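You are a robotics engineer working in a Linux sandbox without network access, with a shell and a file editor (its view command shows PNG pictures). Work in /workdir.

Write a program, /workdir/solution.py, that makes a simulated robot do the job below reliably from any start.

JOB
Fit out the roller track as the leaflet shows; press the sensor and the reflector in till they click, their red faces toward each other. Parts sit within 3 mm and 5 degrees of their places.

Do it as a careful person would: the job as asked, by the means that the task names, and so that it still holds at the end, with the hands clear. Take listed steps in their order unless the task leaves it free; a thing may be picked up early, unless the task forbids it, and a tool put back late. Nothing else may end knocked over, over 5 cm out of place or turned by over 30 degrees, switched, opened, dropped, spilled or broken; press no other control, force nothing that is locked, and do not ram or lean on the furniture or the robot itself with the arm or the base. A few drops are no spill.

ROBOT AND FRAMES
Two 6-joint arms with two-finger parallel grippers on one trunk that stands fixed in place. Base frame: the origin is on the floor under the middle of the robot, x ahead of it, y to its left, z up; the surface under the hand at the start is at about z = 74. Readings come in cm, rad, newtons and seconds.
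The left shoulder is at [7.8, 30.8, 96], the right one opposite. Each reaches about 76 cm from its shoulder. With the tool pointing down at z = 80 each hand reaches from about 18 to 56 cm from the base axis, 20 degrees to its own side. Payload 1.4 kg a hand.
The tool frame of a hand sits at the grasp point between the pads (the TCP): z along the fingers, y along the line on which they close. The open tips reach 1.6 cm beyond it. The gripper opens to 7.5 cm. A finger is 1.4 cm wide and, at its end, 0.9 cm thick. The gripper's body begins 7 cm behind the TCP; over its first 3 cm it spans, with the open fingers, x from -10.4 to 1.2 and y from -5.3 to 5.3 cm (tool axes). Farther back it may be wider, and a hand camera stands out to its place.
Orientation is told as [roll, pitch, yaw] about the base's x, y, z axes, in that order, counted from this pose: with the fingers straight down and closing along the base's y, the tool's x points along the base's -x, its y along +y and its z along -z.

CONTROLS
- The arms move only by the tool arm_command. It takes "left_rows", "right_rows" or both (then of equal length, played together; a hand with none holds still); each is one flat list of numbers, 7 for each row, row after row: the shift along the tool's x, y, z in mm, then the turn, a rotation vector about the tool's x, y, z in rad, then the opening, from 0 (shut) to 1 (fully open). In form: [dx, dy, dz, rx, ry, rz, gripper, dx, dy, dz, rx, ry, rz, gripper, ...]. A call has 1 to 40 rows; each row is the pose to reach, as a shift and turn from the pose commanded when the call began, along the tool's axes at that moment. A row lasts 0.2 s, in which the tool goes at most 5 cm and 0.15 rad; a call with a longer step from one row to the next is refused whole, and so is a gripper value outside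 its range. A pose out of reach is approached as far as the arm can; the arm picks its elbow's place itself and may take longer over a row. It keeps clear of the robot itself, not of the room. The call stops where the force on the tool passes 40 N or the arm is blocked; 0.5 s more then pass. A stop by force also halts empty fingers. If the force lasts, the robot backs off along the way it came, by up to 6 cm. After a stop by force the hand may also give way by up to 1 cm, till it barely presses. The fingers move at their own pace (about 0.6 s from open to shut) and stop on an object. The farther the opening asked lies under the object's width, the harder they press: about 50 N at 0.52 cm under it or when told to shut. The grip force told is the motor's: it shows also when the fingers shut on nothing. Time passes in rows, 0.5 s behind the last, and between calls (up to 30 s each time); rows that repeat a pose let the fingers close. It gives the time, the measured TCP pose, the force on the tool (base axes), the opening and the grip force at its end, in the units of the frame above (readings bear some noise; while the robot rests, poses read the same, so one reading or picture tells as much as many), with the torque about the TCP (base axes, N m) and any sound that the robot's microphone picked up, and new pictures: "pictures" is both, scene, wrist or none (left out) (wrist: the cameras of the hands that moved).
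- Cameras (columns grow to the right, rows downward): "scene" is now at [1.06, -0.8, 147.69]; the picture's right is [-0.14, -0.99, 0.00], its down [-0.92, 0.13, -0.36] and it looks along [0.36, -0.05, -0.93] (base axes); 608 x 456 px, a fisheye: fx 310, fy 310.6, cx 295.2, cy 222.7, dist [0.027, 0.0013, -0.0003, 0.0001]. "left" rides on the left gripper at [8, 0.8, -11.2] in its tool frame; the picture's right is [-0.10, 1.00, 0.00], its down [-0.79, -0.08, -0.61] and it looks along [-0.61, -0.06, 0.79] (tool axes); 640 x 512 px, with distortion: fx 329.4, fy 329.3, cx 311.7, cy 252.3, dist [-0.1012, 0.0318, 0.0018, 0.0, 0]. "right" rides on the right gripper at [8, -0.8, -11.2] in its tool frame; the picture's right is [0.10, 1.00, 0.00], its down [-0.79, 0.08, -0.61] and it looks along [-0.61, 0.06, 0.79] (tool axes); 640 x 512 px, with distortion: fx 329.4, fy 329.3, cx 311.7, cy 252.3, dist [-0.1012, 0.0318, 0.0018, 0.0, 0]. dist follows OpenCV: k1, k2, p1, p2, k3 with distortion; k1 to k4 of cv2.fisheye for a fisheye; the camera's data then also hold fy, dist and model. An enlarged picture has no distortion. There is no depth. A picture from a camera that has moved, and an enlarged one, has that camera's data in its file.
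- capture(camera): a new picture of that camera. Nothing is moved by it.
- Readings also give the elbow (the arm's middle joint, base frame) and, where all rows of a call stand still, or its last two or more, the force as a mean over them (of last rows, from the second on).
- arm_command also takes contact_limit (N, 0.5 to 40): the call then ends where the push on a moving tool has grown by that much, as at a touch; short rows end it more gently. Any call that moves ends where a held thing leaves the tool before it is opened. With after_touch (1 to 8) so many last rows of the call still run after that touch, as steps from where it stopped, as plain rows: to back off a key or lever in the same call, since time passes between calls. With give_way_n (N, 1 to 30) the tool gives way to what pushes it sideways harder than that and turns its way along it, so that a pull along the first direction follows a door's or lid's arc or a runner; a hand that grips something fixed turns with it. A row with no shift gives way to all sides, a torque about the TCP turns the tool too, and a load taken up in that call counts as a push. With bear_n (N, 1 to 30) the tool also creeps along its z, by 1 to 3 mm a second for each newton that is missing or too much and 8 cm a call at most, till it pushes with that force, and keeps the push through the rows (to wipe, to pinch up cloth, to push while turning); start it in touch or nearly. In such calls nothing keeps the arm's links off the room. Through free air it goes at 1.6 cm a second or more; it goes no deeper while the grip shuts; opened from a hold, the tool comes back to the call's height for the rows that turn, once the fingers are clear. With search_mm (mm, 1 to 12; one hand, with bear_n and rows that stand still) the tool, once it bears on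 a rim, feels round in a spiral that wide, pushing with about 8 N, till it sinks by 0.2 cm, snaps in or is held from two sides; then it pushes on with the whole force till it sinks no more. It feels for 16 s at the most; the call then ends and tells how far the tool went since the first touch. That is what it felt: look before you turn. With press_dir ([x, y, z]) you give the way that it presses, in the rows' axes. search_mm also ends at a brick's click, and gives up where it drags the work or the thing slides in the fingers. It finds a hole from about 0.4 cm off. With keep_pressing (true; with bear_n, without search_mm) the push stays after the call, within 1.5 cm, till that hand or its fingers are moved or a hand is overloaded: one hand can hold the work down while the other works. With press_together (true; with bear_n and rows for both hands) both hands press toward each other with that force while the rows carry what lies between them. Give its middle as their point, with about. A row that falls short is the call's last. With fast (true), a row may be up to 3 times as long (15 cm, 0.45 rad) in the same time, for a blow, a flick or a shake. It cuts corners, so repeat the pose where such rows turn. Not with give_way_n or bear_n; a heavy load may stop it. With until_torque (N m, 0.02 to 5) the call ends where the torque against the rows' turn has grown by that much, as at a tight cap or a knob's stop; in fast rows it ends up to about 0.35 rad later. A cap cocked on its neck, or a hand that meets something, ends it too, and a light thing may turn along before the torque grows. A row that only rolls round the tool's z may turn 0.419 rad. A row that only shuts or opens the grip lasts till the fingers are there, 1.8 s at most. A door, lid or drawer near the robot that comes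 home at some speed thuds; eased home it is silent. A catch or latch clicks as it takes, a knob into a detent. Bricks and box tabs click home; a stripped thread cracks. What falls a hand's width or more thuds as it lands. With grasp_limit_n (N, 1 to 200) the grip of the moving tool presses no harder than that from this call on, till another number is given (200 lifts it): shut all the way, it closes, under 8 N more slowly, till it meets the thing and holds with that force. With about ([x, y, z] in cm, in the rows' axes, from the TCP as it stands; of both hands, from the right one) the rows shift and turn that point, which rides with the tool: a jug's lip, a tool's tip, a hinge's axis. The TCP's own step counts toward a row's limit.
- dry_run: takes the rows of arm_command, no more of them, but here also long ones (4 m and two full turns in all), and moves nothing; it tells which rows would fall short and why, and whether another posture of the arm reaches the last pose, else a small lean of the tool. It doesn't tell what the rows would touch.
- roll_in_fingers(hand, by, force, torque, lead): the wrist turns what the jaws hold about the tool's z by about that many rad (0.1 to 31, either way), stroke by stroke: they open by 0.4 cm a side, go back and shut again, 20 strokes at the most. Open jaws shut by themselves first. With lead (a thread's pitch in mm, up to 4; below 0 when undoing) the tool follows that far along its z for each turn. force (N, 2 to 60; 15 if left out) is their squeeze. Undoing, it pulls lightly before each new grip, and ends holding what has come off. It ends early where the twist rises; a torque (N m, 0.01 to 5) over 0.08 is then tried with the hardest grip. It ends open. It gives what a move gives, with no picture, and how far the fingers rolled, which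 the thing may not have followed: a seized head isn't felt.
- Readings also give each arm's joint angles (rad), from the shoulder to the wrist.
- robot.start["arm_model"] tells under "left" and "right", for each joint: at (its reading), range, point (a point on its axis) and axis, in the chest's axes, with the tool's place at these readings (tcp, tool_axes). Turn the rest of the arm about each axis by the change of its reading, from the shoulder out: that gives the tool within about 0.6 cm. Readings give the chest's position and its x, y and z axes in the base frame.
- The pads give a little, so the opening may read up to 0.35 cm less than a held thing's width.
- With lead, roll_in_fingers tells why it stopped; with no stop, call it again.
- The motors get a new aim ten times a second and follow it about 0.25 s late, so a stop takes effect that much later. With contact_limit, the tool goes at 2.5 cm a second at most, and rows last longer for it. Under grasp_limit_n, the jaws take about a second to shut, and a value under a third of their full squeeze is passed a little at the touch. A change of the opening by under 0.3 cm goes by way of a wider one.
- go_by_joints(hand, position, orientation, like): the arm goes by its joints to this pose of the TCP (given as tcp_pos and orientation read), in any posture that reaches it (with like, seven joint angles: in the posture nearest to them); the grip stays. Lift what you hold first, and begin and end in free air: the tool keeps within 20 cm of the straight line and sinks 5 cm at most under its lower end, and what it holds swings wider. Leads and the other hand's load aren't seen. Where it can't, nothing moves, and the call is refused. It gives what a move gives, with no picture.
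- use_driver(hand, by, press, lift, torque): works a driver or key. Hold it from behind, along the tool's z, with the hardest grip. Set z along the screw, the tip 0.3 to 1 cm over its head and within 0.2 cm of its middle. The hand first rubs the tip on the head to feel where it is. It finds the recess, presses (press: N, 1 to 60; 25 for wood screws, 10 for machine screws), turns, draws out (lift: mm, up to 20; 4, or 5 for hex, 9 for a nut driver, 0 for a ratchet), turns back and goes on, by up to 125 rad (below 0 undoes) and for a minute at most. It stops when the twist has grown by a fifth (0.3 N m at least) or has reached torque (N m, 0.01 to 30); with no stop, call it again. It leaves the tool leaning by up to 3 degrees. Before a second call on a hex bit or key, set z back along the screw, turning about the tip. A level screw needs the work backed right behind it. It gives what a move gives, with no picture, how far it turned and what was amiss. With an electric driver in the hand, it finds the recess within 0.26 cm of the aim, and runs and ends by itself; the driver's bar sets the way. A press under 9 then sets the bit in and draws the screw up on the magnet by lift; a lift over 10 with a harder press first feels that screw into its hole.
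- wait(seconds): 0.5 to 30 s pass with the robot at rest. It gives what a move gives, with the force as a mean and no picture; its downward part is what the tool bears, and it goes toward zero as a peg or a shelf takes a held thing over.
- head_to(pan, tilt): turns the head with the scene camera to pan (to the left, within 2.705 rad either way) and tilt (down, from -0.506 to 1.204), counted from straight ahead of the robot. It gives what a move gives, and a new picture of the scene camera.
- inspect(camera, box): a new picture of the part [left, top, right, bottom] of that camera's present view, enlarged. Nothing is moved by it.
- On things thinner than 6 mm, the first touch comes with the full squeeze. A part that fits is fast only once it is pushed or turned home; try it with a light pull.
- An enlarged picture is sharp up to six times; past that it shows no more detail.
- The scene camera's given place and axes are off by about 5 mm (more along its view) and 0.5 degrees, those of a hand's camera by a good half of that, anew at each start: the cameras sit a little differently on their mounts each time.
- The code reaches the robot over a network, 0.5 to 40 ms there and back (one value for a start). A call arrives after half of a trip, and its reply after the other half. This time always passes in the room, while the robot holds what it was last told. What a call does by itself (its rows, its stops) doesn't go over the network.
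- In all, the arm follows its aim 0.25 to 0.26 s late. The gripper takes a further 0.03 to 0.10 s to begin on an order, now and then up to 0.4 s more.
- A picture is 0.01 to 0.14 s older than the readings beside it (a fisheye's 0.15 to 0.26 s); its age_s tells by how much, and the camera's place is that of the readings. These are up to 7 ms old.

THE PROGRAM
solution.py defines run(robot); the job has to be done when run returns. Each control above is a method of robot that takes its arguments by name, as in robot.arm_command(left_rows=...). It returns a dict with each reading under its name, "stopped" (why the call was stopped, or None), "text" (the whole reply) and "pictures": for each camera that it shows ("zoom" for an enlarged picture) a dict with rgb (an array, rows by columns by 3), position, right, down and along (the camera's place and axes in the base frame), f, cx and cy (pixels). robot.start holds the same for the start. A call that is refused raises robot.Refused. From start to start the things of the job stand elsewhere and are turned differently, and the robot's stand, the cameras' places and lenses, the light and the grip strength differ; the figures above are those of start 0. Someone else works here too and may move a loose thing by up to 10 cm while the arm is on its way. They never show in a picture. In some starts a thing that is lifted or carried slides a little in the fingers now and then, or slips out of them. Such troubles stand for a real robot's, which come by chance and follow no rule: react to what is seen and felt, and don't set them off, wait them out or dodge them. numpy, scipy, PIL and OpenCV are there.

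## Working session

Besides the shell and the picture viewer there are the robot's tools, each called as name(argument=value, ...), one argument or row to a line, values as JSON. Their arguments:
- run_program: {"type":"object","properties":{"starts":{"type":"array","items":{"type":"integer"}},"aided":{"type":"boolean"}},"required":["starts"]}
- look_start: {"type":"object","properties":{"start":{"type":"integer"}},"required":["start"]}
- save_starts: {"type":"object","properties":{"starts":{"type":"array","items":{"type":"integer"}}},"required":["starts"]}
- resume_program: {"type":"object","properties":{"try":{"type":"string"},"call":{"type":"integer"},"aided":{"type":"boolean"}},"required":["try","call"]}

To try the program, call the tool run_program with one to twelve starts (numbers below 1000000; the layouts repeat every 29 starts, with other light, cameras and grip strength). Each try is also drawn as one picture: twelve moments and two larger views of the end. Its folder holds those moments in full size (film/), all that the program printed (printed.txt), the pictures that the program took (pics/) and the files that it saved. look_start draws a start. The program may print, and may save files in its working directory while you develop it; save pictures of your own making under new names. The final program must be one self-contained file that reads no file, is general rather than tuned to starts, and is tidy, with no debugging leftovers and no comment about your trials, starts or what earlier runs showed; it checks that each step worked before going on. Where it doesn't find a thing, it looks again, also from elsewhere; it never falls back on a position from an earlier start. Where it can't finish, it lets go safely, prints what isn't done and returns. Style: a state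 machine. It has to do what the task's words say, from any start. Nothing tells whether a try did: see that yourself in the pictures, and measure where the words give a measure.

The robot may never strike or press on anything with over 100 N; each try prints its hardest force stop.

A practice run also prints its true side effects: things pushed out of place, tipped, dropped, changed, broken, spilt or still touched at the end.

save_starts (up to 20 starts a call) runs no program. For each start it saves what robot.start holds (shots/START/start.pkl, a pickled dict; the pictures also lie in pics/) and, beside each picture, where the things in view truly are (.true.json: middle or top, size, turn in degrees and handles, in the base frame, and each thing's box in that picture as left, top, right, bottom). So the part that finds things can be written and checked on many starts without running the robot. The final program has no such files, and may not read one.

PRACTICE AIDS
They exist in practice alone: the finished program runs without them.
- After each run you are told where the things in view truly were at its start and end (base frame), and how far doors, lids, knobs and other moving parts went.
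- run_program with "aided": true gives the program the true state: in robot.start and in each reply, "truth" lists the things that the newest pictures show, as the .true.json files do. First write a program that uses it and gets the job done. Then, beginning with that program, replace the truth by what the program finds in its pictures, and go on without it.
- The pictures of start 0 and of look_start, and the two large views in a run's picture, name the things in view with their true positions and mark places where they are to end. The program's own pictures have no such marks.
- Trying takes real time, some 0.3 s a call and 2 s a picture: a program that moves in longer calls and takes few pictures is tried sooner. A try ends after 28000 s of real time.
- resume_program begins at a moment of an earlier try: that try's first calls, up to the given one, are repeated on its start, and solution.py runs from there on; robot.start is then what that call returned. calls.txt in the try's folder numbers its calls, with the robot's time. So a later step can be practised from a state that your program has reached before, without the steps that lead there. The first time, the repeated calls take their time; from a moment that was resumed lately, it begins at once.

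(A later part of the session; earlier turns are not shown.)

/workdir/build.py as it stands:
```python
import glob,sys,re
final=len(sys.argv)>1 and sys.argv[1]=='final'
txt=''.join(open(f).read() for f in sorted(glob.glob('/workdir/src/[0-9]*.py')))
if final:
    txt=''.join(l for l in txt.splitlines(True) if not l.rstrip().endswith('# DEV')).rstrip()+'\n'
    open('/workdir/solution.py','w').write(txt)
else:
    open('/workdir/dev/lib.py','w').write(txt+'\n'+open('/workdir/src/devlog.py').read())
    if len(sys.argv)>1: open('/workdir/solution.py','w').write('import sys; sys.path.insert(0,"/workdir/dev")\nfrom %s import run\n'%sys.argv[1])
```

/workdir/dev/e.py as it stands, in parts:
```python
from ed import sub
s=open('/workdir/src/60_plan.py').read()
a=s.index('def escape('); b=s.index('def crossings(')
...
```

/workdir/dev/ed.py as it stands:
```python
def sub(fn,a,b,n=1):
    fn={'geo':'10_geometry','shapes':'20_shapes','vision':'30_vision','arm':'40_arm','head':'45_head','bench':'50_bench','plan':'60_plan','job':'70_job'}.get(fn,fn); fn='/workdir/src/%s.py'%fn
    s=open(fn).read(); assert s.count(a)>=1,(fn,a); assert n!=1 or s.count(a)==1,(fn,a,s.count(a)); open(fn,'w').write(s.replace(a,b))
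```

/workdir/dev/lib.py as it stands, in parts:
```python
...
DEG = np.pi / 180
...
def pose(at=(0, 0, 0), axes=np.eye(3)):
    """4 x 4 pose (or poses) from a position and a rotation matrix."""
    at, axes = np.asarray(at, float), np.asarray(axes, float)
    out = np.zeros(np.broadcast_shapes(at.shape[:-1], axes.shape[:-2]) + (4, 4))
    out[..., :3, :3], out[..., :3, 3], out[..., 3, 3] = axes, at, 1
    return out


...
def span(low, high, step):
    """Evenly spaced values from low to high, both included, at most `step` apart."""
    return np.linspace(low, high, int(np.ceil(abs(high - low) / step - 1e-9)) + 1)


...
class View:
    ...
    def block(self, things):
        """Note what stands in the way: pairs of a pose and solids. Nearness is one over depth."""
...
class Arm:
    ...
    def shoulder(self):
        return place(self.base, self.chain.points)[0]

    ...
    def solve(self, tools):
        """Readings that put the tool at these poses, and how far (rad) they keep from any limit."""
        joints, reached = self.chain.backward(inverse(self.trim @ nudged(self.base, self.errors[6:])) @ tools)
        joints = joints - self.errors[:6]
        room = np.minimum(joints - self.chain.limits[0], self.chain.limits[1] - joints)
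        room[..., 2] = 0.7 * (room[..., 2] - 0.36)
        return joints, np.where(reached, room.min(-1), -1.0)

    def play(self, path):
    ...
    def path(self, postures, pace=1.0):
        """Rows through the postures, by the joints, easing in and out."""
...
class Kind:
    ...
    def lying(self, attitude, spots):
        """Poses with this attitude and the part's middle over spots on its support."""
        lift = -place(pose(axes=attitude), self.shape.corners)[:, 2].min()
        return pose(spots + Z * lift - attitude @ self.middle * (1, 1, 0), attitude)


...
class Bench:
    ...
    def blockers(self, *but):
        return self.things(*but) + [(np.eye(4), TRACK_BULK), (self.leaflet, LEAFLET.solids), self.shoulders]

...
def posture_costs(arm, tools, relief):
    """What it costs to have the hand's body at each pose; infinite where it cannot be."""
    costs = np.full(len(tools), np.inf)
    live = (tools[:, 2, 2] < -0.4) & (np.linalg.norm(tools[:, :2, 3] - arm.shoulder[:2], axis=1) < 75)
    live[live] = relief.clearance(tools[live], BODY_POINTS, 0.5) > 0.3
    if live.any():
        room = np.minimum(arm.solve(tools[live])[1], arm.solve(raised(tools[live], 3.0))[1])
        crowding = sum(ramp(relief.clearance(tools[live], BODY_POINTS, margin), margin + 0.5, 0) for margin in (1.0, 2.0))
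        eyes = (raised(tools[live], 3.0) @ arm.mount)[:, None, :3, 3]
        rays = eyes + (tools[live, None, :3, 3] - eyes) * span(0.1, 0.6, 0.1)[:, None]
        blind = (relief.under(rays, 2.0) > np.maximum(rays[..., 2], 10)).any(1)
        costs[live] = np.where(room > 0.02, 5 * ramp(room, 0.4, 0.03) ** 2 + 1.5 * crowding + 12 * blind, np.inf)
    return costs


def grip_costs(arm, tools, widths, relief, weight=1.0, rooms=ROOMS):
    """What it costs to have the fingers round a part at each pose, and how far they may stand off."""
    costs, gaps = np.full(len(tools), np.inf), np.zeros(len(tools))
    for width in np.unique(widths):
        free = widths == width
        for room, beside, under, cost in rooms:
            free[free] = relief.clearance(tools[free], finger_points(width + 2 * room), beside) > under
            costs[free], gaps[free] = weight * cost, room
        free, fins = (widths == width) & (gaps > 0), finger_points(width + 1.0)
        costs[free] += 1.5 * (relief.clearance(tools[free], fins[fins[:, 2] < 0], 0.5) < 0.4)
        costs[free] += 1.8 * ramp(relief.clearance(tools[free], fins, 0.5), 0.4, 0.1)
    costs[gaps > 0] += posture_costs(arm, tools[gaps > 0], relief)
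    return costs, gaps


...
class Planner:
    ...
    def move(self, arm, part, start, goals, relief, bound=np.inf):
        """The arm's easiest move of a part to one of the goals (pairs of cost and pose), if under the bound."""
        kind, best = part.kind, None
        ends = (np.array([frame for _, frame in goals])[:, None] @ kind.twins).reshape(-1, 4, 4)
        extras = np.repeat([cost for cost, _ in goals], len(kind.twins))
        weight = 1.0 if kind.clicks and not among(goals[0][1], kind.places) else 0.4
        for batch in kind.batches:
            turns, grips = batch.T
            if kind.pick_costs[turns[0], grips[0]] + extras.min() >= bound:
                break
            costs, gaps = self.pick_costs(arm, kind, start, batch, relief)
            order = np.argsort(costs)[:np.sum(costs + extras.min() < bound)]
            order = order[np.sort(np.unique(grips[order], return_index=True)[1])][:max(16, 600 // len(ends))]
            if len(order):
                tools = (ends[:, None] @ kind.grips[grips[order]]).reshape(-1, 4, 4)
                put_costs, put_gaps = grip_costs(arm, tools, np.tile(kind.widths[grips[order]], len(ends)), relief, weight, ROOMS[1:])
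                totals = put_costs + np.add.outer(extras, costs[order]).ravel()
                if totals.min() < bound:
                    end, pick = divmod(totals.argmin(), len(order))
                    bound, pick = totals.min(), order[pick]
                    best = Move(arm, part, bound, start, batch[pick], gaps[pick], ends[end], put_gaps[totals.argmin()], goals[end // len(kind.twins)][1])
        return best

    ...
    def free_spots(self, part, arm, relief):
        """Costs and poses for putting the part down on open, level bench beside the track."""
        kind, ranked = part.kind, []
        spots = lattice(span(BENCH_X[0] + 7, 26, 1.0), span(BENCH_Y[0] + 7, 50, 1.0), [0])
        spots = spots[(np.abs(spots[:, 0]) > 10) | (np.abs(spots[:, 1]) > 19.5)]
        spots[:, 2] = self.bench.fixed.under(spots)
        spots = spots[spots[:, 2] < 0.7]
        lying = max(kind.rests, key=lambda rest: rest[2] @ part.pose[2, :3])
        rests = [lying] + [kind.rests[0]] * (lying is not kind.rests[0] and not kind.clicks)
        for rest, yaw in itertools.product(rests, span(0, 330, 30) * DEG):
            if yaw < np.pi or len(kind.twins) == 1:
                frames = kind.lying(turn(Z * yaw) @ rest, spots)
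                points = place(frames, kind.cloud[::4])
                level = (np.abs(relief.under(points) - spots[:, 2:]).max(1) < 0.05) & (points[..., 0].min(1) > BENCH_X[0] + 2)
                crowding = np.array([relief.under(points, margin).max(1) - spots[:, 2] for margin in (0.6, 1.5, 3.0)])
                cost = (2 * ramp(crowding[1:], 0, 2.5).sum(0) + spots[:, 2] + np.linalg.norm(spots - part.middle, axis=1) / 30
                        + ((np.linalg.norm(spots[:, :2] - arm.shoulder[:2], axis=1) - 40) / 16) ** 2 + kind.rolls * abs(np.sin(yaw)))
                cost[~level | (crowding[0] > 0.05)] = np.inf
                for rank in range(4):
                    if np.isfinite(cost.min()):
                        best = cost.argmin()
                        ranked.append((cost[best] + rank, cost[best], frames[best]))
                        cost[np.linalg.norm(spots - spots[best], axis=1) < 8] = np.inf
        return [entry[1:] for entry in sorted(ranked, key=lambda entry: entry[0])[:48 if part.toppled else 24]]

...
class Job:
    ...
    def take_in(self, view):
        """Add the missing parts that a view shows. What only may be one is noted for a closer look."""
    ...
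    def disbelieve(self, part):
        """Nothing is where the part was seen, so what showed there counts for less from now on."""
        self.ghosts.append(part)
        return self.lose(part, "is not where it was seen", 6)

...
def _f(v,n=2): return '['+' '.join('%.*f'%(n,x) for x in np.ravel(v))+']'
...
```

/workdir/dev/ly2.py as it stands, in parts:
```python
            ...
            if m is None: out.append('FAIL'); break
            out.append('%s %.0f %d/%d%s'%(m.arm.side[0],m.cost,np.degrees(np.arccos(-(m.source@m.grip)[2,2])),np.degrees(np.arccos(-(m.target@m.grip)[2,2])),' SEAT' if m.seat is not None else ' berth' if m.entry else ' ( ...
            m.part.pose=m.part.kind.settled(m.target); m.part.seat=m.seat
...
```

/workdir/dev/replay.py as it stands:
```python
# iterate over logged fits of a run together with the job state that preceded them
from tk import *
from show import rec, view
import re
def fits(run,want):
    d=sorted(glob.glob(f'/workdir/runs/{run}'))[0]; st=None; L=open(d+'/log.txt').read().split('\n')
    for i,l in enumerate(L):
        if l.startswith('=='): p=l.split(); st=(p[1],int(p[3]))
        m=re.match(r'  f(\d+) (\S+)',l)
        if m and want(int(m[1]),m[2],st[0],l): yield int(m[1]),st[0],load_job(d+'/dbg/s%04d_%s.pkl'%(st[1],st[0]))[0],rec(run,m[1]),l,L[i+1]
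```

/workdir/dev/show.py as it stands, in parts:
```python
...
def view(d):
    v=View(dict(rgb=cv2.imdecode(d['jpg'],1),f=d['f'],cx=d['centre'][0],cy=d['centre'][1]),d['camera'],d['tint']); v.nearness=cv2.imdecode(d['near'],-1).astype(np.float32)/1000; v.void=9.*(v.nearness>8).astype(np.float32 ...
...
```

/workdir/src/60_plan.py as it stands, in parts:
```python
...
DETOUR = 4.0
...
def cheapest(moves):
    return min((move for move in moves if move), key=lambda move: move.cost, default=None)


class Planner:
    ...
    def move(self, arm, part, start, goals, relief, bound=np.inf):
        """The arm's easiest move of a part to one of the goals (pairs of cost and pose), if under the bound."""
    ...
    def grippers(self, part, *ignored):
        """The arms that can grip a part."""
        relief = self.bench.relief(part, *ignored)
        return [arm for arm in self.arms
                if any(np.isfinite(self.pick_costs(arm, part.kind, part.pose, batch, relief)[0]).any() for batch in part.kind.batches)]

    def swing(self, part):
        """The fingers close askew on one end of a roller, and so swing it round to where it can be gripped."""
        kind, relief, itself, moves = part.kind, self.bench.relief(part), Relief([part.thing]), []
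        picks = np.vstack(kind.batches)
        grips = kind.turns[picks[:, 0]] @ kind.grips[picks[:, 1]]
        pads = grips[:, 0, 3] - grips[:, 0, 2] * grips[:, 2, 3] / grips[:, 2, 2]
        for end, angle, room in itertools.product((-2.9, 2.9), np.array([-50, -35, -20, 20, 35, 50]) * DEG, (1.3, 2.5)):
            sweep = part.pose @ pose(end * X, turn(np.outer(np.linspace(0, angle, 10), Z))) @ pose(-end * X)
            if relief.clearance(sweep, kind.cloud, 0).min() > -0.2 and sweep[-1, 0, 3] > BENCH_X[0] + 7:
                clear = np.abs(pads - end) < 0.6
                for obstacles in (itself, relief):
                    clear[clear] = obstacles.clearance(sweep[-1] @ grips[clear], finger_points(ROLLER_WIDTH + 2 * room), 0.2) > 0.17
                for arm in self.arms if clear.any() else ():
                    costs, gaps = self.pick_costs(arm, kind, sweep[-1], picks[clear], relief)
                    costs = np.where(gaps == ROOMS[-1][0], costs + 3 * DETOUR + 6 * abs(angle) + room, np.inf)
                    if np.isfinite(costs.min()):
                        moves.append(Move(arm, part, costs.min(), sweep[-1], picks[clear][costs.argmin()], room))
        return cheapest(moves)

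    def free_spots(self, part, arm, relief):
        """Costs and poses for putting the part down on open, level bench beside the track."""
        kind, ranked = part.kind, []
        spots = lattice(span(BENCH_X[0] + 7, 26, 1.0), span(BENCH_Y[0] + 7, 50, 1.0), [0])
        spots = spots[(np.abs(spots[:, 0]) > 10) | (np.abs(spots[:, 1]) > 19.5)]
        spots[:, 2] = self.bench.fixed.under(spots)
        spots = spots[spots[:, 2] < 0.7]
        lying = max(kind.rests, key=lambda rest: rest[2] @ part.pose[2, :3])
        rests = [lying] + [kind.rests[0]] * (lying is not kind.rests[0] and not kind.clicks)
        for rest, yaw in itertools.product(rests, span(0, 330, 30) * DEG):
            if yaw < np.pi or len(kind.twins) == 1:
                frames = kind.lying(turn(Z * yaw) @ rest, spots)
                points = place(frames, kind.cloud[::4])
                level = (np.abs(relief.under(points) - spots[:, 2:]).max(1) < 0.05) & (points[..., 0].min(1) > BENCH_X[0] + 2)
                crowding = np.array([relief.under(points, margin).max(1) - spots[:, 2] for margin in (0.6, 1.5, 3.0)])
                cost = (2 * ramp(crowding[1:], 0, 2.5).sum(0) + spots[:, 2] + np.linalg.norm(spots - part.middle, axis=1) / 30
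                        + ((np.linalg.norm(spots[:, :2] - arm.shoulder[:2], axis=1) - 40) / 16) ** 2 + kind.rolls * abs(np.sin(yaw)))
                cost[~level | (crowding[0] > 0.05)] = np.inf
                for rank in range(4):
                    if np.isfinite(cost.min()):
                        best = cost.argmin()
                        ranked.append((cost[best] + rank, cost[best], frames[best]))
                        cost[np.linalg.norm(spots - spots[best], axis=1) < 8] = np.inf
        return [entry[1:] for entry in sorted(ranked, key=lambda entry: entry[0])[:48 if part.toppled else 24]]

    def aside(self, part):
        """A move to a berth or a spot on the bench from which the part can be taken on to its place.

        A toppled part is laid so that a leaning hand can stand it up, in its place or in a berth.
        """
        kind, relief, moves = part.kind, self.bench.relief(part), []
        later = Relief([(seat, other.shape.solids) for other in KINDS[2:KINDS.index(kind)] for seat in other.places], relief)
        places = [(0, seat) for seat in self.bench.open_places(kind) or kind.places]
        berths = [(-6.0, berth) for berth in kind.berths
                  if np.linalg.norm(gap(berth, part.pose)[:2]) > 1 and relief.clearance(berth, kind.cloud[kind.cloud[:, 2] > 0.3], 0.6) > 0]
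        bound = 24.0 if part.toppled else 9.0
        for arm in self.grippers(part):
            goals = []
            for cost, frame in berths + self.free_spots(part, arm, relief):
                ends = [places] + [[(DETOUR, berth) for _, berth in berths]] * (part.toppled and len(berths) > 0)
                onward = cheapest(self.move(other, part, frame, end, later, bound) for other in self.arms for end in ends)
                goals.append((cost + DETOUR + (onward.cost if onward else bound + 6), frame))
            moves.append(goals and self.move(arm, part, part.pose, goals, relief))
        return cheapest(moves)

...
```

```bash
cd /workdir/dev; python - <<'E'
from ed import sub
sub('arm','''        room = np.minimum(joints - self.chain.limits[0], self.chain.limits[1] - joints)
        room[..., 2] = 0.7 * (room[..., 2] - 0.36)
        return joints, np.where(reached, room.min(-1), -1.0)
''','''        below, above = joints - self.chain.limits[0], self.chain.limits[1] - joints
        below[..., 2], above[..., 2] = 0.7 * (below[..., 2] - 0.36), 0.4 * (above[..., 2] - 0.08)
        return joints, np.where(reached, np.minimum(below, above).min(-1), -1.0)
''')
sub('plan','''        lying = max(kind.rests, key=lambda rest: rest[2] @ part.pose[2, :3])
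        rests = [lying] + [kind.rests[0]] * (lying is not kind.rests[0] and not kind.clicks)
        for rest, yaw in itertools.product(rests, span(0, 330, 30) * DEG):
''','''        lying, *others = sorted(kind.rests, key=lambda rest: -rest[2] @ part.pose[2, :3])
        higher = [rest for rest in others if rest[2, 2] > max(lying[2, 2], -0.6) + 0.3][:1]
        rests = [lying] + higher if not kind.clicks else higher if lying[2, 2] < -0.2 else [lying]
        for rest, yaw in itertools.product(rests, span(0, 330, 30) * DEG):
''')
sub('plan','''        """Costs and poses for putting the part down on open, level bench beside the track."""''',
'''        """Costs and poses for putting the part down on open, level bench beside the track, as it lies or more upright."""''')
s=open('/workdir/src/60_plan.py').read()
a=s.index("        bound = 24.0 if"); b=s.index("        return cheapest(moves)\n\n    def unblock")
s=s[:a]+'''        ends, bound = [places] + [[(DETOUR, berth) for _, berth in berths]] * (part.toppled and len(berths) > 0), 9.0 + 15 * part.toppled
        for arm in self.grippers(part):
            for stops in (berths, self.free_spots(part, arm, relief)):
                goals = []
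                for cost, frame in stops:
                    onward = cheapest(self.move(other, part, frame, end, later, bound) for other in self.arms for end in ends)
                    goals.append((cost + DETOUR + (onward.cost if onward else bound + 6), frame))
                moves.append(goals and self.move(arm, part, part.pose, goals, relief))
'''+s[b:]
open('/workdir/src/60_plan.py','w').write(s)
E
cd ..; python build.py go; cd dev; (python ly2.py 0 > /tmp/a0.txt 2>&1 &  python ly2.py 1 > /tmp/a1.txt 2>&1; wait); cat /tmp/a0.txt /tmp/a1.txt | tr -s ' ' | sed 's/ top\[[^]]*\]//' | cut -c1-170
```

```text
0 [ 40. -12.] sen [ -0.38 -25.08 0.96] up[ 0. -1. 0.] | r 16 7/7 (9,-29) > r 4 44/45 berth > r 2 15/15 SEAT 6s
0 [ 40. -12.] ref [ 10.42 -23.5 0.5 ] up[-1. 0. 0.] | r 24 22/22 (-4,-23) > r 8 29/60 berth > r 0 0/0 SEAT 28s
2 [49. -6.] sen [ -5.05 -44.86 0.96] up[ 0. -1. 0.] | r 12 44/45 SEAT 4s
2 [49. -6.] ref [ 0.63 -32.54 0.5 ] up[-1. 0. 0.] | r 8 29/60 berth > r 1 22/22 SEAT 4s
4 [39. -1.] sen [ 24.53 -41.57 1.98] up[0.8 0. 0.6] | r 0 45/7 SEAT 0s
4 [39. -1.] ref [ 12.2 -13.76 0.5 ] up[-1. 0. 0.] | r 42 15/15 (-3,-23) > r 10 29/60 berth > r 0 7/7 SEAT 11s
6 [40. -2.] sen [-11.02 -42.21 1.58] up[ 0.91 0. -0.42] | r 27 9/52 (2,-32) > r 1 15/37 berth > r 0 0/0 SEAT 11s
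6 [40. -2.] ref [ -8.25 -28.54 1.49] up[0. 1. 0.] | r 14 0/0 (-9,-33) > r 2 29/60 berth > r 0 7/7 SEAT 9s
8 [45. -7.] sen [ -7.49 -26.56 1.58] up[ 0.91 0. -0.42] | r 12 17/44 (3,-25) > r 2 0/52 berth > r 1 7/7 SEAT 11s
8 [45. -7.] ref [ 9.97 -12.97 1.49] up[ 0. -1. 0.] | r 8 37/52 SEAT 0s
10 [45. -1.] sen [-12.15 -35.8 0.96] up[ 0. -1. 0.] | r 14 0/0 (-9,-23) > r 7 29/60 SEAT 4s
10 [45. -1.] ref [ 6.46 -23. 1.49] up[0. 1. 0.] | r 1 44/45 berth > r 0 15/15 SEAT 5s
12 [ 40. -11.] sen [ 19.25 -35.01 0.96] up[ 0. -1. 0.] | r 12 44/45 SEAT 3s
12 [ 40. -11.] ref [ -9.56 -27.61 0.5 ] up[-1. 0. 0.] | r 22 0/0 (-7,-26) > r 7 29/60 berth > r 0 7/7 SEAT 7s
14 [36. 5.] sen [ -8.13 -23.8 0.96] up[0. 1. 0.] | r 20 7/7 (10,-29) > r 4 44/45 berth > r 0 7/7 SEAT 9s
14 [36. 5.] ref [ 24.8 -43.05 0.57] up[1. 0. 0.] | r 47 30/30 (12,-30) > r 36 0/0 (12,-29) > r 36 0/0 (12,-29) > r 36 0/0 (12,-29) > r 36 0/0 (12,-29) > r 36 0/0 (12,-29)
27 [35. 9.] sen [ -1.71 -30.98 0.96] up[0. 1. 0.] | r 8 45/45 berth > r 0 7/7 SEAT 9s
27 [35. 9.] ref [ -1.7 -23.36 1.49] up[0. 1. 0.] | r 13 7/7 (9,-29) > r 1 44/45 berth > r 0 0/0 SEAT 18s
1 [45. 9.] sen [ 4.74 -21.45 1.98] up[0.8 0. 0.6] | r 0 15/37 berth > r 0 0/0 SEAT 35s
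1 [45. 9.] ref [ -0.69 -34.9 1.49] up[ 0. -1. 0.] | r 13 7/7 (-7,-33) > r 3 29/60 SEAT 6s
3 [34. -0.] sen [ 14.78 -46.23 1.98] up[0.8 0. 0.6] | r 0 45/7 SEAT 0s
3 [34. -0.] ref [ -9.66 -46.05 1.49] up[ 0. -1. 0.] | r 7 29/59 SEAT 0s
5 [35. -2.] sen [ -1.51 -10.26 1.77] up[0. 1. 0.] | r 28 0/0 (-0,-29) > r 6 52/37 berth > r 0 7/7 SEAT 10s
5 [35. -2.] ref [ -3.93 -46.42 0.57] up[1. 0. 0.] | r 41 15/15 (21,-40) > r 39 22/22 (21,-39) > r 39 22/22 (21,-39) > r 39 22/22 (21,-39) > r 39 22/22 (21,-39) > r 39 22/
7 [45. -1.] sen [-11.83 -9.03 0.96] up[0. 1. 0.] | r 13 52/37 berth > r 0 0/0 SEAT 8s
7 [45. -1.] ref [-10.74 -37.01 1.49] up[ 0. -1. 0.] | r 10 29/59 SEAT 4s
9 [40. 9.] sen [ 1.08 -13.16 2.39] up[ 0.91 0. -0.42] | r 50 24/37 (-9,-32) > l 3 45/7 SEAT 12s
9 [40. 9.] ref [ 10.28 -28.32 1.49] up[ 0. -1. 0.] | r 11 44/45 berth > r 1 22/22 SEAT 4s
11 [44. -2.] sen [ 7.34 -20.57 1.58] up[ 0.91 0. -0.42] | r 4 0/0 (2,-25) > r 4 0/0 (2,-25) > r 4 0/0 (2,-25) > r 4 0/0 (2,-25) > r 4 0/0 (2,-25) > r 4 0/0 (2,-25) > LOOP
11 [44. -2.] ref [ 7.49 -44.84 1.49] up[0. 1. 0.] | r 1 45/45 berth > r 0 15/15 SEAT 5s
13 [45. -1.] sen [ -8.21 -45.24 1.98] up[0.8 0. 0.6] | r 1 7/45 berth > r 0 0/0 SEAT 6s
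13 [45. -1.] ref [ 4.63 -45.73 1.49] up[ 0. -1. 0.] | r 12 7/7 (-6,-33) > r 5 29/60 SEAT 5s
18 [40. 4.] sen [ -1.36 -44.28 0.96] up[0. 1. 0.] | r 15 0/0 (12,-27) > r 2 44/45 berth > r 0 0/0 SEAT 9s
18 [40. 4.] ref [ -4.75 -21.48 0.5 ] up[-1. 0. 0.] | r 11 29/60 berth > r 0 7/7 SEAT 4s
28 [44. 4.] sen [ -5.83 -23.7 0.96] up[ 0. -1. 0.] | r 13 15/15 (-6,-23) > r 6 29/60 SEAT 4s
28 [44. 4.] ref [-10.57 -45.95 0.5 ] up[-1. 0. 0.] | r 24 15/15 (-8,-23) > r 8 29/60 berth > r 0 15/15 SEAT 11s
```

```bash
cd /workdir/dev; python - <<'E'
from ed import sub
sub('plan','''        higher = [rest for rest in others if rest[2, 2] > max(lying[2, 2], -0.6) + 0.3][:1]
        rests = [lying] + higher if not kind.clicks else higher if lying[2, 2] < -0.2 else [lying]
        for rest, yaw in itertools.product(rests, span(0, 330, 30) * DEG):
''','''        higher = [rest for rest in others if rest[2, 2] > max(lying[2, 2], -0.6) + 0.3]
        for rest, yaw in itertools.product([lying] + higher[:1], span(0, 330, 30) * DEG):
''')
sub('plan','''** 2 + kind.rolls * abs(np.sin(yaw)))
''','''** 2 + kind.rolls * abs(np.sin(yaw))
                        + 18 * (part.toppled and rest is kind.rests[0]))
''')
sub('plan','[:48 if part.toppled else 24]]','[:None if part.toppled else 24]]')
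sub('plan','''[:max(16, 600 // len(ends))]''','''[:None if part.toppled else max(16, 600 // len(ends))]''')
sub('plan','''            for stops in (berths, self.free_spots(part, arm, relief)):
                goals = []
                for cost, frame in stops:
                    onward = cheapest(self.move(other, part, frame, end, later, bound) for other in self.arms for end in ends)
                    goals.append((cost + DETOUR + (onward.cost if onward else bound + 6), frame))
                moves.append(goals and self.move(arm, part, part.pose, goals, relief))
''','''            goals = []
            for cost, frame in berths + self.free_spots(part, arm, relief):
                onward = cheapest(self.move(other, part, frame, end, later, bound) for other in self.arms for end in ends)
                goals.append((cost + DETOUR + (onward.cost if onward else 1.7 * bound), frame))
            moves.append(goals and self.move(arm, part, part.pose, goals, relief))
''')
sub('plan','''        free = widths == width
        for room,''','''        free = (widths == width) & (tools[:, 2, 2] < -0.4)
        for room,''')
sub('plan','''    live = (tools[:, 2, 2] < -0.4) & (np.linalg.norm(tools[:, :2, 3] - arm.shoulder[:2], axis=1) < 75)
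''','''    live = np.linalg.norm(tools[:, :2, 3] - arm.shoulder[:2], axis=1) < 75
''')
E
cd ..; python build.py go; cd dev; sed -i "s/out.append('%s %.0f %d/out.append(('' if m.part is part else 'OTHER ')+'%s %.0f %d/" ly2.py; (python ly2.py 0 > /tmp/a0.txt 2>&1 &  python ly2.py 1 > /tmp/a1.txt 2>&1; wait); cat /tmp/a0.txt /tmp/a1.txt | tr -s ' ' | sed 's/ top\[[^]]*\]//' | cut -c1-170
```

```text
0 [ 40. -12.] sen [ -0.38 -25.08 0.96] up[ 0. -1. 0.] | r 16 7/7 (9,-29) > r 4 44/45 berth > r 2 15/15 SEAT 14s
0 [ 40. -12.] ref [ 10.42 -23.5 0.5 ] up[-1. 0. 0.] | r 24 22/22 (-4,-23) > r 8 29/60 berth > r 0 0/0 SEAT 13s
2 [49. -6.] sen [ -5.05 -44.86 0.96] up[ 0. -1. 0.] | r 12 44/45 SEAT 7s
2 [49. -6.] ref [ 0.63 -32.54 0.5 ] up[-1. 0. 0.] | r 8 29/60 berth > r 1 22/22 SEAT 7s
4 [39. -1.] sen [ 24.53 -41.57 1.98] up[0.8 0. 0.6] | r 0 45/7 SEAT 0s
4 [39. -1.] ref [ 12.2 -13.76 0.5 ] up[-1. 0. 0.] | r 42 15/15 (-3,-23) > r 10 29/60 berth > r 0 7/7 SEAT 22s
6 [40. -2.] sen [-11.02 -42.21 1.58] up[ 0.91 0. -0.42] | r 18 9/52 (2,-32) > r 1 15/37 berth > r 0 0/0 SEAT 21s
6 [40. -2.] ref [ -8.25 -28.54 1.49] up[0. 1. 0.] | r 14 0/0 (-9,-33) > r 2 29/60 berth > r 0 7/7 SEAT 20s
8 [45. -7.] sen [ -7.49 -26.56 1.58] up[ 0.91 0. -0.42] | r 12 17/44 (3,-25) > r 2 0/52 berth > r 1 7/7 SEAT 23s
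8 [45. -7.] ref [ 9.97 -12.97 1.49] up[ 0. -1. 0.] | r 8 37/52 SEAT 0s
10 [45. -1.] sen [-12.15 -35.8 0.96] up[ 0. -1. 0.] | r 14 0/0 (-9,-23) > r 7 29/60 SEAT 12s
10 [45. -1.] ref [ 6.46 -23. 1.49] up[0. 1. 0.] | r 1 44/45 berth > r 0 15/15 SEAT 13s
12 [ 40. -11.] sen [ 19.25 -35.01 0.96] up[ 0. -1. 0.] | r 12 44/45 SEAT 9s
12 [ 40. -11.] ref [ -9.56 -27.61 0.5 ] up[-1. 0. 0.] | r 22 0/0 (-7,-26) > r 7 29/60 berth > r 0 7/7 SEAT 20s
14 [36. 5.] sen [ -8.13 -23.8 0.96] up[0. 1. 0.] | r 20 7/7 (10,-29) > r 4 44/45 berth > r 0 7/7 SEAT 27s
14 [36. 5.] ref [ 24.8 -43.05 0.57] up[1. 0. 0.] | r 58 30/30 (12,-30) > r 47 0/0 (12,-29) > r 30 45/45 (9,-23) > r 0 0/0 SEAT 37s
27 [35. 9.] sen [ -1.71 -30.98 0.96] up[0. 1. 0.] | r 8 45/45 berth > r 0 7/7 SEAT 29s
27 [35. 9.] ref [ -1.7 -23.36 1.49] up[0. 1. 0.] | r 13 7/7 (9,-29) > r 1 44/45 berth > r 0 0/0 SEAT 59s
1 [45. 9.] sen [ 4.74 -21.45 1.98] up[0.8 0. 0.6] | r 0 15/37 berth > r 0 0/0 SEAT 26s
1 [45. 9.] ref [ -0.69 -34.9 1.49] up[ 0. -1. 0.] | r 13 7/7 (-7,-33) > r 3 29/60 SEAT 11s
3 [34. -0.] sen [ 14.78 -46.23 1.98] up[0.8 0. 0.6] | r 0 45/7 SEAT 0s
3 [34. -0.] ref [ -9.66 -46.05 1.49] up[ 0. -1. 0.] | r 7 29/59 SEAT 0s
5 [35. -2.] sen [ -1.51 -10.26 1.77] up[0. 1. 0.] | r 28 0/0 (-0,-29) > r 6 52/37 berth > r 0 7/7 SEAT 24s
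5 [35. -2.] ref [ -3.93 -46.42 0.57] up[1. 0. 0.] | r 52 15/15 (21,-40) > r 50 22/22 (21,-39) > r 49 22/22 (21,-39) > r 49 22/22 (21,-39) > r 49 22/22 (21,-39) > r 49 22/
7 [45. -1.] sen [-11.83 -9.03 0.96] up[0. 1. 0.] | r 13 52/37 berth > r 0 0/0 SEAT 29s
7 [45. -1.] ref [-10.74 -37.01 1.49] up[ 0. -1. 0.] | r 10 29/59 SEAT 14s
9 [40. 9.] sen [ 1.08 -13.16 2.39] up[ 0.91 0. -0.42] | r 50 24/37 (-9,-32) > l 3 45/7 SEAT 25s
9 [40. 9.] ref [ 10.28 -28.32 1.49] up[ 0. -1. 0.] | r 11 44/45 berth > r 1 22/22 SEAT 12s
11 [44. -2.] sen [ 7.34 -20.57 1.58] up[ 0.91 0. -0.42] | r 50 12/12 (3,-23) > r 47 2/2 (2,-23) > r 14 9/52 (-3,-32) > r 7 58/29 SEAT 36s
11 [44. -2.] ref [ 7.49 -44.84 1.49] up[0. 1. 0.] | r 1 45/45 berth > r 0 15/15 SEAT 14s
13 [45. -1.] sen [ -8.21 -45.24 1.98] up[0.8 0. 0.6] | r 1 7/45 berth > r 0 0/0 SEAT 16s
13 [45. -1.] ref [ 4.63 -45.73 1.49] up[ 0. -1. 0.] | r 12 7/7 (-6,-33) > r 5 29/60 SEAT 14s
18 [40. 4.] sen [ -1.36 -44.28 0.96] up[0. 1. 0.] | r 15 0/0 (12,-27) > r 2 44/45 berth > r 0 0/0 SEAT 28s
18 [40. 4.] ref [ -4.75 -21.48 0.5 ] up[-1. 0. 0.] | r 11 29/60 berth > r 0 7/7 SEAT 14s
28 [44. 4.] sen [ -5.83 -23.7 0.96] up[ 0. -1. 0.] | r 13 15/15 (-6,-23) > r 6 29/60 SEAT 14s
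28 [44. 4.] ref [-10.57 -45.95 0.5 ] up[-1. 0. 0.] | r 24 15/15 (-8,-23) > r 8 29/60 berth > r 0 15/15 SEAT 40s
```

```bash
cd /workdir/dev; python - <<'E'
from ed import sub
sub('bench','kind.rests if fallen else kind.rests[:1]):','kind.rests if fallen or kind.clicks else kind.rests[:1]):')
sub('job','doubts = (thorough or part.kind in self.fallen) + 2','doubts = (thorough or part.toppled or part.kind in self.fallen) + 2')
sub('job','''        if empty:
            return self.disbelieve(part)''','''        if empty or part.kind.clicks:
            return self.disbelieve(part)''')
E
cd ..; python build.py go; cd dev; cat show.py | head -20; cat > sv_all.py <<'E'
from replay import *
import lib
seen=set(); runs=[os.path.basename(d) for d in sorted(glob.glob('/workdir/runs/03*_start*'))[::-1] if os.path.exists(d+'/log.txt')]
for n,run in enumerate(runs):
    if n%2!=int(sys.argv[1]): continue
    try: num,st,job,r,l,_=next(fits(run,lambda n,name,st,l:name=='survey'))
    except Exception as e: continue
    if st!='survey' or job.bench.parts: continue
    job.ghosts=[]; job.fallen=set(); v=view(r); t=time.time()
    old=' ; '.join(x.strip() for x in l.split('survey ')[1].split(';') if x.strip()[:3] in('sen','ref'))
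    job.take_in(v.block(job.bench.blockers()))
    new=' ; '.join('%s %s m%.2f%s'%(p.kind.name[:3],lib._f(p.middle,1),p.merit,' TOPPLED' if p.toppled else '') for p in job.bench.parts if p.kind.clicks)
    print(run,'|',old,'|',new,'%.0fs'%(time.time()-t),flush=True)
E
(timeout 570 python sv_all.py 0 > /tmp/a0.txt 2>&1 &  timeout 570 python sv_all.py 1 > /tmp/a1.txt 2>&1; wait); cat /tmp/a0.txt /tmp/a1.txt
```

```text
# show.py RUN n n n ... [-c] crop to the fitted shape; [-r] raw without dots -> pics/show.png
from tk import *
def rec(run,n): return pickle.load(open(sorted(glob.glob(f'/workdir/runs/{run}*'))[0]+'/dbg/f%03d.pkl'%int(n),'rb'))
def view(d):
    v=View(dict(rgb=cv2.imdecode(d['jpg'],1),f=d['f'],cx=d['centre'][0],cy=d['centre'][1]),d['camera'],d['tint']); v.nearness=cv2.imdecode(d['near'],-1).astype(np.float32)/1000; v.void=9.*(v.nearness>8).astype(np.float32); return v
if __name__=='__main__':
    a=[x for x in sys.argv[1:] if x[0]!='-']; ims=[]; S=next((int(x[2:]) for x in sys.argv if x.startswith('-s')),480)
    for n in a[1:]:
        run=a[0]
        if ':' in n: run,n=n.split(':')
        d=rec(run,n); im=cv2.imdecode(d['jpg'],1); uv=d['uv']; lo=np.zeros(2,int)
        if '-c' in sys.argv and len(uv):
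            lo=np.maximum(uv.min(0)-35,0).astype(int); hi=(uv.max(0)+35).astype(int); im=im[lo[1]:hi[1],lo[0]:hi[0]]
        k=S/max(im.shape[:2]); im=cv2.resize(im,None,fx=k,fy=k,interpolation=cv2.INTER_AREA if k<1 else cv2.INTER_CUBIC)
        if '-r' not in sys.argv:
            for u,w in (uv-lo+.5)*k-.5: cv2.circle(im,(int(u*16),int(w*16)),9,(255,0,255),-1,cv2.LINE_AA,4)
        cv2.putText(im,'%s %s'%(n,d['name']),(3,12),0,.45,(255,255,0)); ims.append(im)
    save('show.png',tile(ims,min(len(ims),max(1,1500//S))))
038_start28 | sen [-2.3 -22.3 2.6] m0.68 ; ref [-7.0 -44.6 2.9] m0.47 | sen [-2.3 -22.3 2.6] m0.66 ; ref [-7.0 -44.6 2.9] m0.45 24s
038_start18 | ref [-8.3 -17.7 3.7] m0.46 ; sen [-0.6 -46.0 2.6] m0.32 | sen [0.3 -47.1 1.0] m0.70 TOPPLED ; ref [-8.3 -17.7 3.7] m0.45 25s
036_start98 | ref [10.4 -44.9 2.9] m0.70 ; sen [10.3 -20.6 2.6] m0.58 | ref [10.4 -44.9 2.9] m0.70 ; sen [10.3 -20.5 2.6] m0.57 23s
036_start91 | sen [21.0 -41.7 2.6] m0.68 ; ref [11.3 -12.8 2.9] m0.52 | sen [21.0 -41.7 2.6] m0.66 ; ref [11.3 -12.8 2.9] m0.52 27s
036_start153 | sen [-6.1 -30.4 2.6] m0.59 | sen [-6.1 -30.4 2.6] m0.56 38s
035_start95 | sen [-6.1 -30.4 2.6] m0.55 | sen [-6.1 -30.4 2.6] m0.54 40s
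033_start71 | sen [-10.8 -44.5 2.6] m0.62 ; ref [2.1 -45.0 2.9] m0.60 | ref [2.1 -45.0 2.9] m0.59 ; sen [-10.8 -44.5 2.6] m0.61 27s
033_start69 | ref [10.4 -44.9 2.9] m0.68 ; sen [10.3 -20.6 2.6] m0.58 | ref [10.4 -44.9 2.9] m0.67 ; sen [10.3 -20.6 2.6] m0.53 27s
033_start67 | sen [2.7 -15.1 3.5] m0.69 ; ref [9.5 -29.4 2.9] m0.63 | sen [2.7 -15.1 3.5] m0.67 ; ref [9.5 -29.4 2.9] m0.63 25s
033_start63 | sen [2.1 -9.3 3.5] m0.69 ; ref [-0.4 -45.5 2.9] m0.66 | ref [-0.4 -45.5 2.9] m0.65 ; sen [2.1 -9.3 3.5] m0.66 27s
033_start61 | sen [18.1 -44.1 2.6] m0.64 ; ref [-6.3 -43.9 2.9] m0.60 | sen [18.1 -44.1 2.6] m0.62 ; ref [-6.3 -43.9 2.9] m0.59 29s
033_start58 | sen [-1.5 -23.3 2.6] m0.70 ; ref [9.3 -21.7 2.9] m0.65 | sen [-1.5 -23.3 2.6] m0.70 ; ref [9.3 -21.7 2.9] m0.64 28s
032_start41 | ref [-7.6 -31.2 2.9] m0.62 ; sen [21.2 -38.6 2.6] m0.62 | ref [-7.6 -31.2 2.9] m0.61 ; sen [21.2 -38.6 2.6] m0.60 27s
031_start39 | ref [2.8 -20.7 2.9] m0.59 ; sen [-12.3 -32.9 2.6] m0.56 | ref [2.8 -20.7 2.9] m0.59 ; sen [-12.2 -32.9 2.6] m0.53 27s
030_start65 | sen [-10.2 -12.0 2.6] m0.73 ; ref [-11.7 -40.2 2.9] m0.63 | sen [-10.2 -12.0 2.6] m0.71 ; ref [-11.7 -40.2 2.9] m0.62 27s
030_start42 | sen [-10.7 -44.5 2.6] m0.64 ; ref [2.1 -45.0 2.9] m0.57 | sen [-10.7 -44.5 2.6] m0.65 ; ref [2.1 -45.0 2.9] m0.57 27s
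030_start40 | ref [10.4 -44.9 2.9] m0.69 ; sen [10.3 -20.6 2.6] m0.58 | ref [10.4 -44.9 2.9] m0.69 ; sen [10.3 -20.6 2.6] m0.55 25s
030_start38 | sen [2.7 -15.1 3.5] m0.67 ; ref [9.5 -29.4 2.9] m0.62 | sen [2.7 -15.1 3.5] m0.66 ; ref [9.5 -29.4 2.9] m0.61 27s
030_start32 | sen [18.1 -44.1 2.6] m0.62 ; ref [-6.4 -44.0 2.9] m0.58 | sen [18.1 -44.1 2.6] m0.60 ; ref [-6.4 -44.0 2.9] m0.58 26s
030_start29 | sen [-1.5 -23.3 2.6] m0.72 ; ref [9.4 -21.6 2.9] m0.66 | sen [-1.5 -23.3 2.6] m0.71 ; ref [9.4 -21.6 2.9] m0.65 26s
038_start27 | ref [-3.3 -21.9 2.9] m0.61 ; sen [-5.1 -33.3 1.1] m0.43 | ref [-3.3 -21.9 2.9] m0.61 ; sen [-5.1 -33.3 1.1] m0.44 TOPPLED 25s
038_start15 | ref [20.6 -44.3 2.9] m0.63 ; sen [-10.0 -45.2 2.6] m0.64 | sen [-10.0 -45.2 2.6] m0.63 ; ref [20.6 -44.3 2.9] m0.61 22s
036_start95 | sen [-6.1 -30.4 2.6] m0.55 | sen [-6.1 -30.4 2.6] m0.54 37s
036_start89 | ref [-0.2 -34.4 2.9] m0.66 ; sen [-5.9 -46.7 2.6] m0.61 | ref [-0.2 -34.4 2.9] m0.66 ; sen [-5.8 -46.7 2.6] m0.60 31s
036_start124 | sen [-6.2 -30.4 2.6] m0.56 | sen [-6.2 -30.4 2.6] m0.53 38s
033_start72 | sen [-10.8 -22.7 2.6] m0.68 ; ref [22.2 -41.9 2.9] m0.64 | ref [22.2 -41.9 2.9] m0.64 ; sen [-10.8 -22.7 2.6] m0.66 28s
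033_start70 | sen [21.2 -38.6 2.6] m0.61 ; ref [-7.6 -31.2 2.9] m0.59 | ref [-7.6 -31.2 2.9] m0.57 ; sen [21.2 -38.6 2.6] m0.58 28s
033_start68 | ref [2.8 -20.7 2.9] m0.61 ; sen [-12.3 -32.9 2.6] m0.53 | ref [2.8 -20.7 2.9] m0.61 ; sen [-12.3 -32.9 2.6] m0.55 25s
033_start64 | sen [-11.3 -41.0 2.6] m0.63 ; ref [-8.6 -27.3 2.9] m0.40 | sen [-11.3 -41.0 2.6] m0.62 ; ref [-8.6 -27.3 2.9] m0.40 28s
033_start62 | sen [21.0 -41.7 2.6] m0.69 ; ref [11.3 -12.8 2.9] m0.56 | sen [21.0 -41.7 2.6] m0.68 ; ref [11.3 -12.8 2.9] m0.54 26s
033_start59 | sen [6.2 -20.8 2.6] m0.73 ; ref [-1.0 -14.8 3.7] m0.53 | sen [6.2 -20.8 2.6] m0.70 ; ref [-1.0 -14.8 3.7] m0.47 25s
032_start42 | sen [-10.8 -44.5 2.6] m0.65 ; ref [2.1 -45.0 2.9] m0.57 | sen [-10.8 -44.5 2.6] m0.64 ; ref [2.1 -45.0 2.9] m0.55 25s
031_start41 | sen [21.1 -38.6 2.6] m0.62 ; ref [-7.6 -31.2 2.9] m0.60 | sen [21.1 -38.6 2.6] m0.61 ; ref [-7.6 -31.2 2.9] m0.59 26s
030_start66 | sen [-6.1 -30.4 2.6] m0.56 | sen [-6.1 -30.4 2.6] m0.55 34s
030_start60 | ref [-0.2 -34.4 2.9] m0.58 ; sen [-5.9 -46.7 2.6] m0.60 | ref [-0.2 -34.4 2.9] m0.58 ; sen [-5.9 -46.7 2.6] m0.59 27s
030_start41 | ref [-7.6 -31.2 2.9] m0.61 ; sen [21.2 -38.6 2.6] m0.62 | ref [-7.6 -31.2 2.9] m0.60 ; sen [21.2 -38.6 2.6] m0.60 27s
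030_start39 | ref [2.8 -20.7 2.9] m0.58 ; sen [-12.2 -32.9 2.6] m0.57 | ref [2.8 -20.7 2.9] m0.58 ; sen [-12.2 -32.9 2.6] m0.54 26s
030_start33 | sen [21.0 -41.7 2.6] m0.67 ; ref [11.3 -12.8 2.9] m0.51 | sen [21.0 -41.7 2.6] m0.64 ; ref [11.3 -12.8 2.9] m0.51 27s
030_start30 | sen [6.2 -20.9 2.6] m0.73 ; ref [-1.0 -14.8 3.7] m0.54 | sen [6.2 -20.8 2.6] m0.73 ; ref [-1.0 -14.8 3.7] m0.54 24s
```

run_program(
  starts=[18,27,47,56],
)

```text
start 18: the program ran to its end; ended at 1168 s after 648 calls; force stops 0; side effects: none; picture: runs/039_start18/film.png
truly, at the start (base frame, cm): steel roller middle [37.9, 12.1, 75.9], turned 21.0 degrees; steel roller middle [64.8, 48.2, 75.1], turned 87.0 degrees; brake roller middle [29.2, 46.5, 75.7], turned 168.0 degrees; steel roller middle [34.8, 43.0, 75.7], turned -174.0 degrees; steel roller middle [25.6, 17.9, 75.1], turned -148.0 degrees; brake roller middle [35.5, 34.6, 75.7], turned -90.0 degrees; steel roller middle [59.1, 32.9, 75.1], turned 146.0 degrees; side guide middle [44.5, -22.1, 74.9], turned 3.0 degrees; side guide middle [58.4, -27.4, 74.9], turned 5.0 degrees; end stop middle [49.7, -34.8, 77.6], turned -90.0 degrees; light sensor middle [39.5, -43.1, 75.0], turned -30.0 degrees; reflector middle [31.3, -14.0, 77.2], turned -14.0 degrees; leaflet middle [60.7, 2.8, 87.3], turned -87.0 degrees; pallet box middle [35.5, 60.6, 75.8], turned -90.0 degrees
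truly, at the end (base frame, cm): steel roller middle [39.8, -7.0, 78.5], turned 90.0 degrees; steel roller middle [39.9, 16.9, 78.5], turned 90.0 degrees; brake roller middle [39.6, 9.0, 78.5], turned 90.0 degrees; steel roller middle [39.7, 1.0, 78.5], turned 90.0 degrees; steel roller middle [39.7, 5.0, 78.5], turned -90.0 degrees; brake roller middle [39.6, -3.0, 78.5], turned -90.0 degrees; steel roller middle [39.6, 13.0, 78.5], turned 90.0 degrees; side guide middle [44.9, 5.0, 80.4], turned 90.0 degrees; side guide middle [34.5, 5.0, 80.4], turned 90.0 degrees; end stop middle [39.7, -10.6, 79.8], turned -90.0 degrees; light sensor middle [32.0, -7.0, 81.5], turned -90.0 degrees; reflector middle [47.0, -7.0, 81.8], turned -90.0 degrees; solenoid valve middle [13.5, -60.0, 76.3], turned -90.0 degrees; solenoid valve middle [13.5, -68.0, 76.3], turned -90.0 degrees; blanking block middle [23.5, -60.0, 75.7], turned -90.0 degrees; solenoid valve middle [23.5, -68.0, 76.3], turned -90.0 degrees
The roller track is fitted out.

start 27: the program ran to its end; ended at 1198 s after 655 calls; force stops 0; side effects: none; picture: runs/039_start27/film.png
truly, at the start (base frame, cm): steel roller middle [46.3, 24.3, 75.1], turned -163.0 degrees; steel roller middle [22.1, 43.8, 75.1], turned 4.0 degrees; brake roller middle [32.4, 36.8, 75.7], turned -72.0 degrees; steel roller middle [34.2, 25.9, 75.9], turned 5.0 degrees; steel roller middle [48.4, 53.9, 75.4], turned -51.0 degrees; brake roller middle [59.1, 43.5, 75.1], turned 44.0 degrees; steel roller middle [42.9, 44.4, 75.7], turned -90.0 degrees; side guide middle [39.1, -18.9, 74.9], turned 0.0 degrees; side guide middle [38.7, -22.1, 74.9], turned -1.0 degrees; end stop middle [44.7,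 -29.8, 77.6], turned -90.0 degrees; light sensor middle [29.5, -25.0, 75.5], turned -1.0 degrees; reflector middle [31.4, -13.2, 76.4], turned -76.0 degrees; leaflet middle [59.2, 7.1, 87.3], turned -90.0 degrees
truly, at the end (base frame, cm): steel roller middle [34.8, 9.9, 78.5], turned -90.0 degrees; steel roller middle [34.7, 18.0, 78.5], turned -90.0 degrees; brake roller middle [34.7, 2.0, 78.5], turned -90.0 degrees; steel roller middle [34.6, 5.9, 78.5], turned 90.0 degrees; steel roller middle [34.7, 22.0, 78.5], turned -90.0 degrees; brake roller middle [34.8, 14.0, 78.5], turned 90.0 degrees; steel roller middle [34.8, -2.0, 78.5], turned -90.0 degrees; side guide middle [39.9, 10.0, 80.4], turned 90.0 degrees; side guide middle [29.5, 10.0, 80.4], turned 90.0 degrees; end stop middle [34.7, -5.6, 79.8], turned -90.0 degrees; light sensor middle [27.0, -2.0, 81.5], turned -90.0 degrees; reflector middle [42.0, -2.0, 81.8], turned -90.0 degrees; solenoid valve middle [8.5, -55.0, 76.3], turned -90.0 degrees; solenoid valve middle [8.5, -63.0, 76.3], turned -90.0 degrees; blanking block middle [18.5, -55.0, 75.7], turned -90.0 degrees; solenoid valve middle [18.5, -63.0, 76.3], turned -90.0 degrees
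Setback: the sensor is hard to see in the hand.
Setback: the sensor is hard to see in the hand.
The roller track is fitted out.

start 47: the program ran to its end; ended at 1247 s after 663 calls; force stops 0; side effects: none; picture: runs/039_start47/film.png
truly, at the start (base frame, cm): steel roller middle [37.9, 12.1, 75.9], turned 21.0 degrees; steel roller middle [64.8, 48.2, 75.1], turned 87.0 degrees; brake roller middle [29.2, 46.5, 75.7], turned 168.0 degrees; steel roller middle [34.7, 43.1, 75.7], turned -174.0 degrees; steel roller middle [25.6, 17.9, 75.1], turned -148.0 degrees; brake roller middle [35.5, 34.6, 75.7], turned -90.0 degrees; steel roller middle [59.1, 32.9, 75.1], turned 146.0 degrees; side guide middle [44.5, -22.1, 74.9], turned 3.0 degrees; side guide middle [58.4, -27.4, 74.9], turned 5.0 degrees; end stop middle [49.7, -34.8, 77.6], turned -90.0 degrees; light sensor middle [39.5, -43.1, 75.0], turned -30.0 degrees; reflector middle [31.3, -14.0, 77.2], turned -14.0 degrees; leaflet middle [60.7, 2.8, 87.3], turned -87.0 degrees; pallet box middle [35.5, 60.6, 75.8], turned -90.0 degrees
truly, at the end (base frame, cm): steel roller middle [39.7, -7.0, 78.5], turned -90.0 degrees; steel roller middle [39.8, 17.0, 78.5], turned 90.0 degrees; brake roller middle [39.7, 9.0, 78.5], turned 90.0 degrees; steel roller middle [39.8, 1.0, 78.5], turned 90.0 degrees; steel roller middle [39.7, 5.1, 78.5], turned -90.0 degrees; brake roller middle [39.7, -3.0, 78.5], turned -90.0 degrees; steel roller middle [39.7, 13.0, 78.5], turned 90.0 degrees; side guide middle [44.9, 5.0, 80.4], turned 90.0 degrees; side guide middle [34.5, 5.0, 80.4], turned 90.0 degrees; end stop middle [39.7, -10.6, 79.8], turned -90.0 degrees; light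 sensor middle [32.0, -7.0, 81.5], turned -90.0 degrees; reflector middle [47.0, -7.0, 81.8], turned -90.0 degrees; solenoid valve middle [13.5, -60.0, 76.3], turned -90.0 degrees; solenoid valve middle [13.5, -68.0, 76.3], turned -90.0 degrees; blanking block middle [23.5, -60.0, 75.7], turned -90.0 degrees; solenoid valve middle [23.5, -68.0, 76.3], turned -90.0 degrees
The roller track is fitted out.

start 56: the program ran to its end; ended at 1625 s after 849 calls; force stops 0; side effects: none; picture: runs/039_start56/film.png
truly, at the start (base frame, cm): steel roller middle [46.3, 24.3, 75.1], turned -163.0 degrees; steel roller middle [22.1, 43.8, 75.1], turned 4.0 degrees; brake roller middle [32.4, 36.8, 75.7], turned -72.0 degrees; steel roller middle [34.2, 25.9, 75.9], turned 5.0 degrees; steel roller middle [48.4, 53.9, 75.4], turned -51.0 degrees; brake roller middle [59.1, 43.5, 75.1], turned 44.0 degrees; steel roller middle [42.9, 44.4, 75.7], turned -90.0 degrees; side guide middle [39.1, -18.9, 74.9], turned 0.0 degrees; side guide middle [38.7, -22.1, 74.9], turned -1.0 degrees; end stop middle [44.7, -29.8, 77.6], turned -90.0 degrees; light sensor middle [29.5, -25.0, 75.5], turned -1.0 degrees; reflector middle [31.4, -13.2, 76.4], turned -76.0 degrees; leaflet middle [59.2, 7.1, 87.3], turned -90.0 degrees; pallet box middle [30.5, 65.6, 75.8], turned -90.0 degrees
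truly, at the end (base frame, cm): steel roller middle [34.7, 10.0, 78.5], turned -90.0 degrees; steel roller middle [34.8, 18.0, 78.5], turned -90.0 degrees; brake roller middle [34.8, 2.0, 78.5], turned -90.0 degrees; steel roller middle [34.8, 5.9, 78.5], turned 90.0 degrees; steel roller middle [34.7, 21.9, 78.5], turned -90.0 degrees; brake roller middle [34.8, 13.9, 78.5], turned 90.0 degrees; steel roller middle [34.7, -2.1, 78.5], turned -90.0 degrees; side guide middle [39.9, 10.0, 80.4], turned 90.0 degrees; side guide middle [29.5, 10.0, 80.4], turned 90.0 degrees; end stop middle [34.7, -5.6, 79.8], turned -90.0 degrees; light sensor middle [27.0, -2.0, 81.5], turned -90.0 degrees; reflector middle [42.0, -2.0, 81.8], turned -91.0 degrees; solenoid valve middle [8.5, -55.0, 76.3], turned -90.0 degrees; solenoid valve middle [8.5, -63.0, 76.3], turned -90.0 degrees; blanking block middle [18.5, -55.0, 75.7], turned -90.0 degrees; solenoid valve middle [18.5, -63.0, 76.3], turned -90.0 degrees
Setback: the steel roller did not go in.
Setback: the steel roller did not go in.
Setback: the steel roller did not go in.
Setback: the steel roller did not go in.
Setback: the steel roller did not go in.
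Setback: the steel roller did not go in.
Setback: the sensor is hard to see in the hand.
Setback: the sensor is hard to see in the hand.
Setback: the sensor did not go in.
The roller track is fitted out.
```

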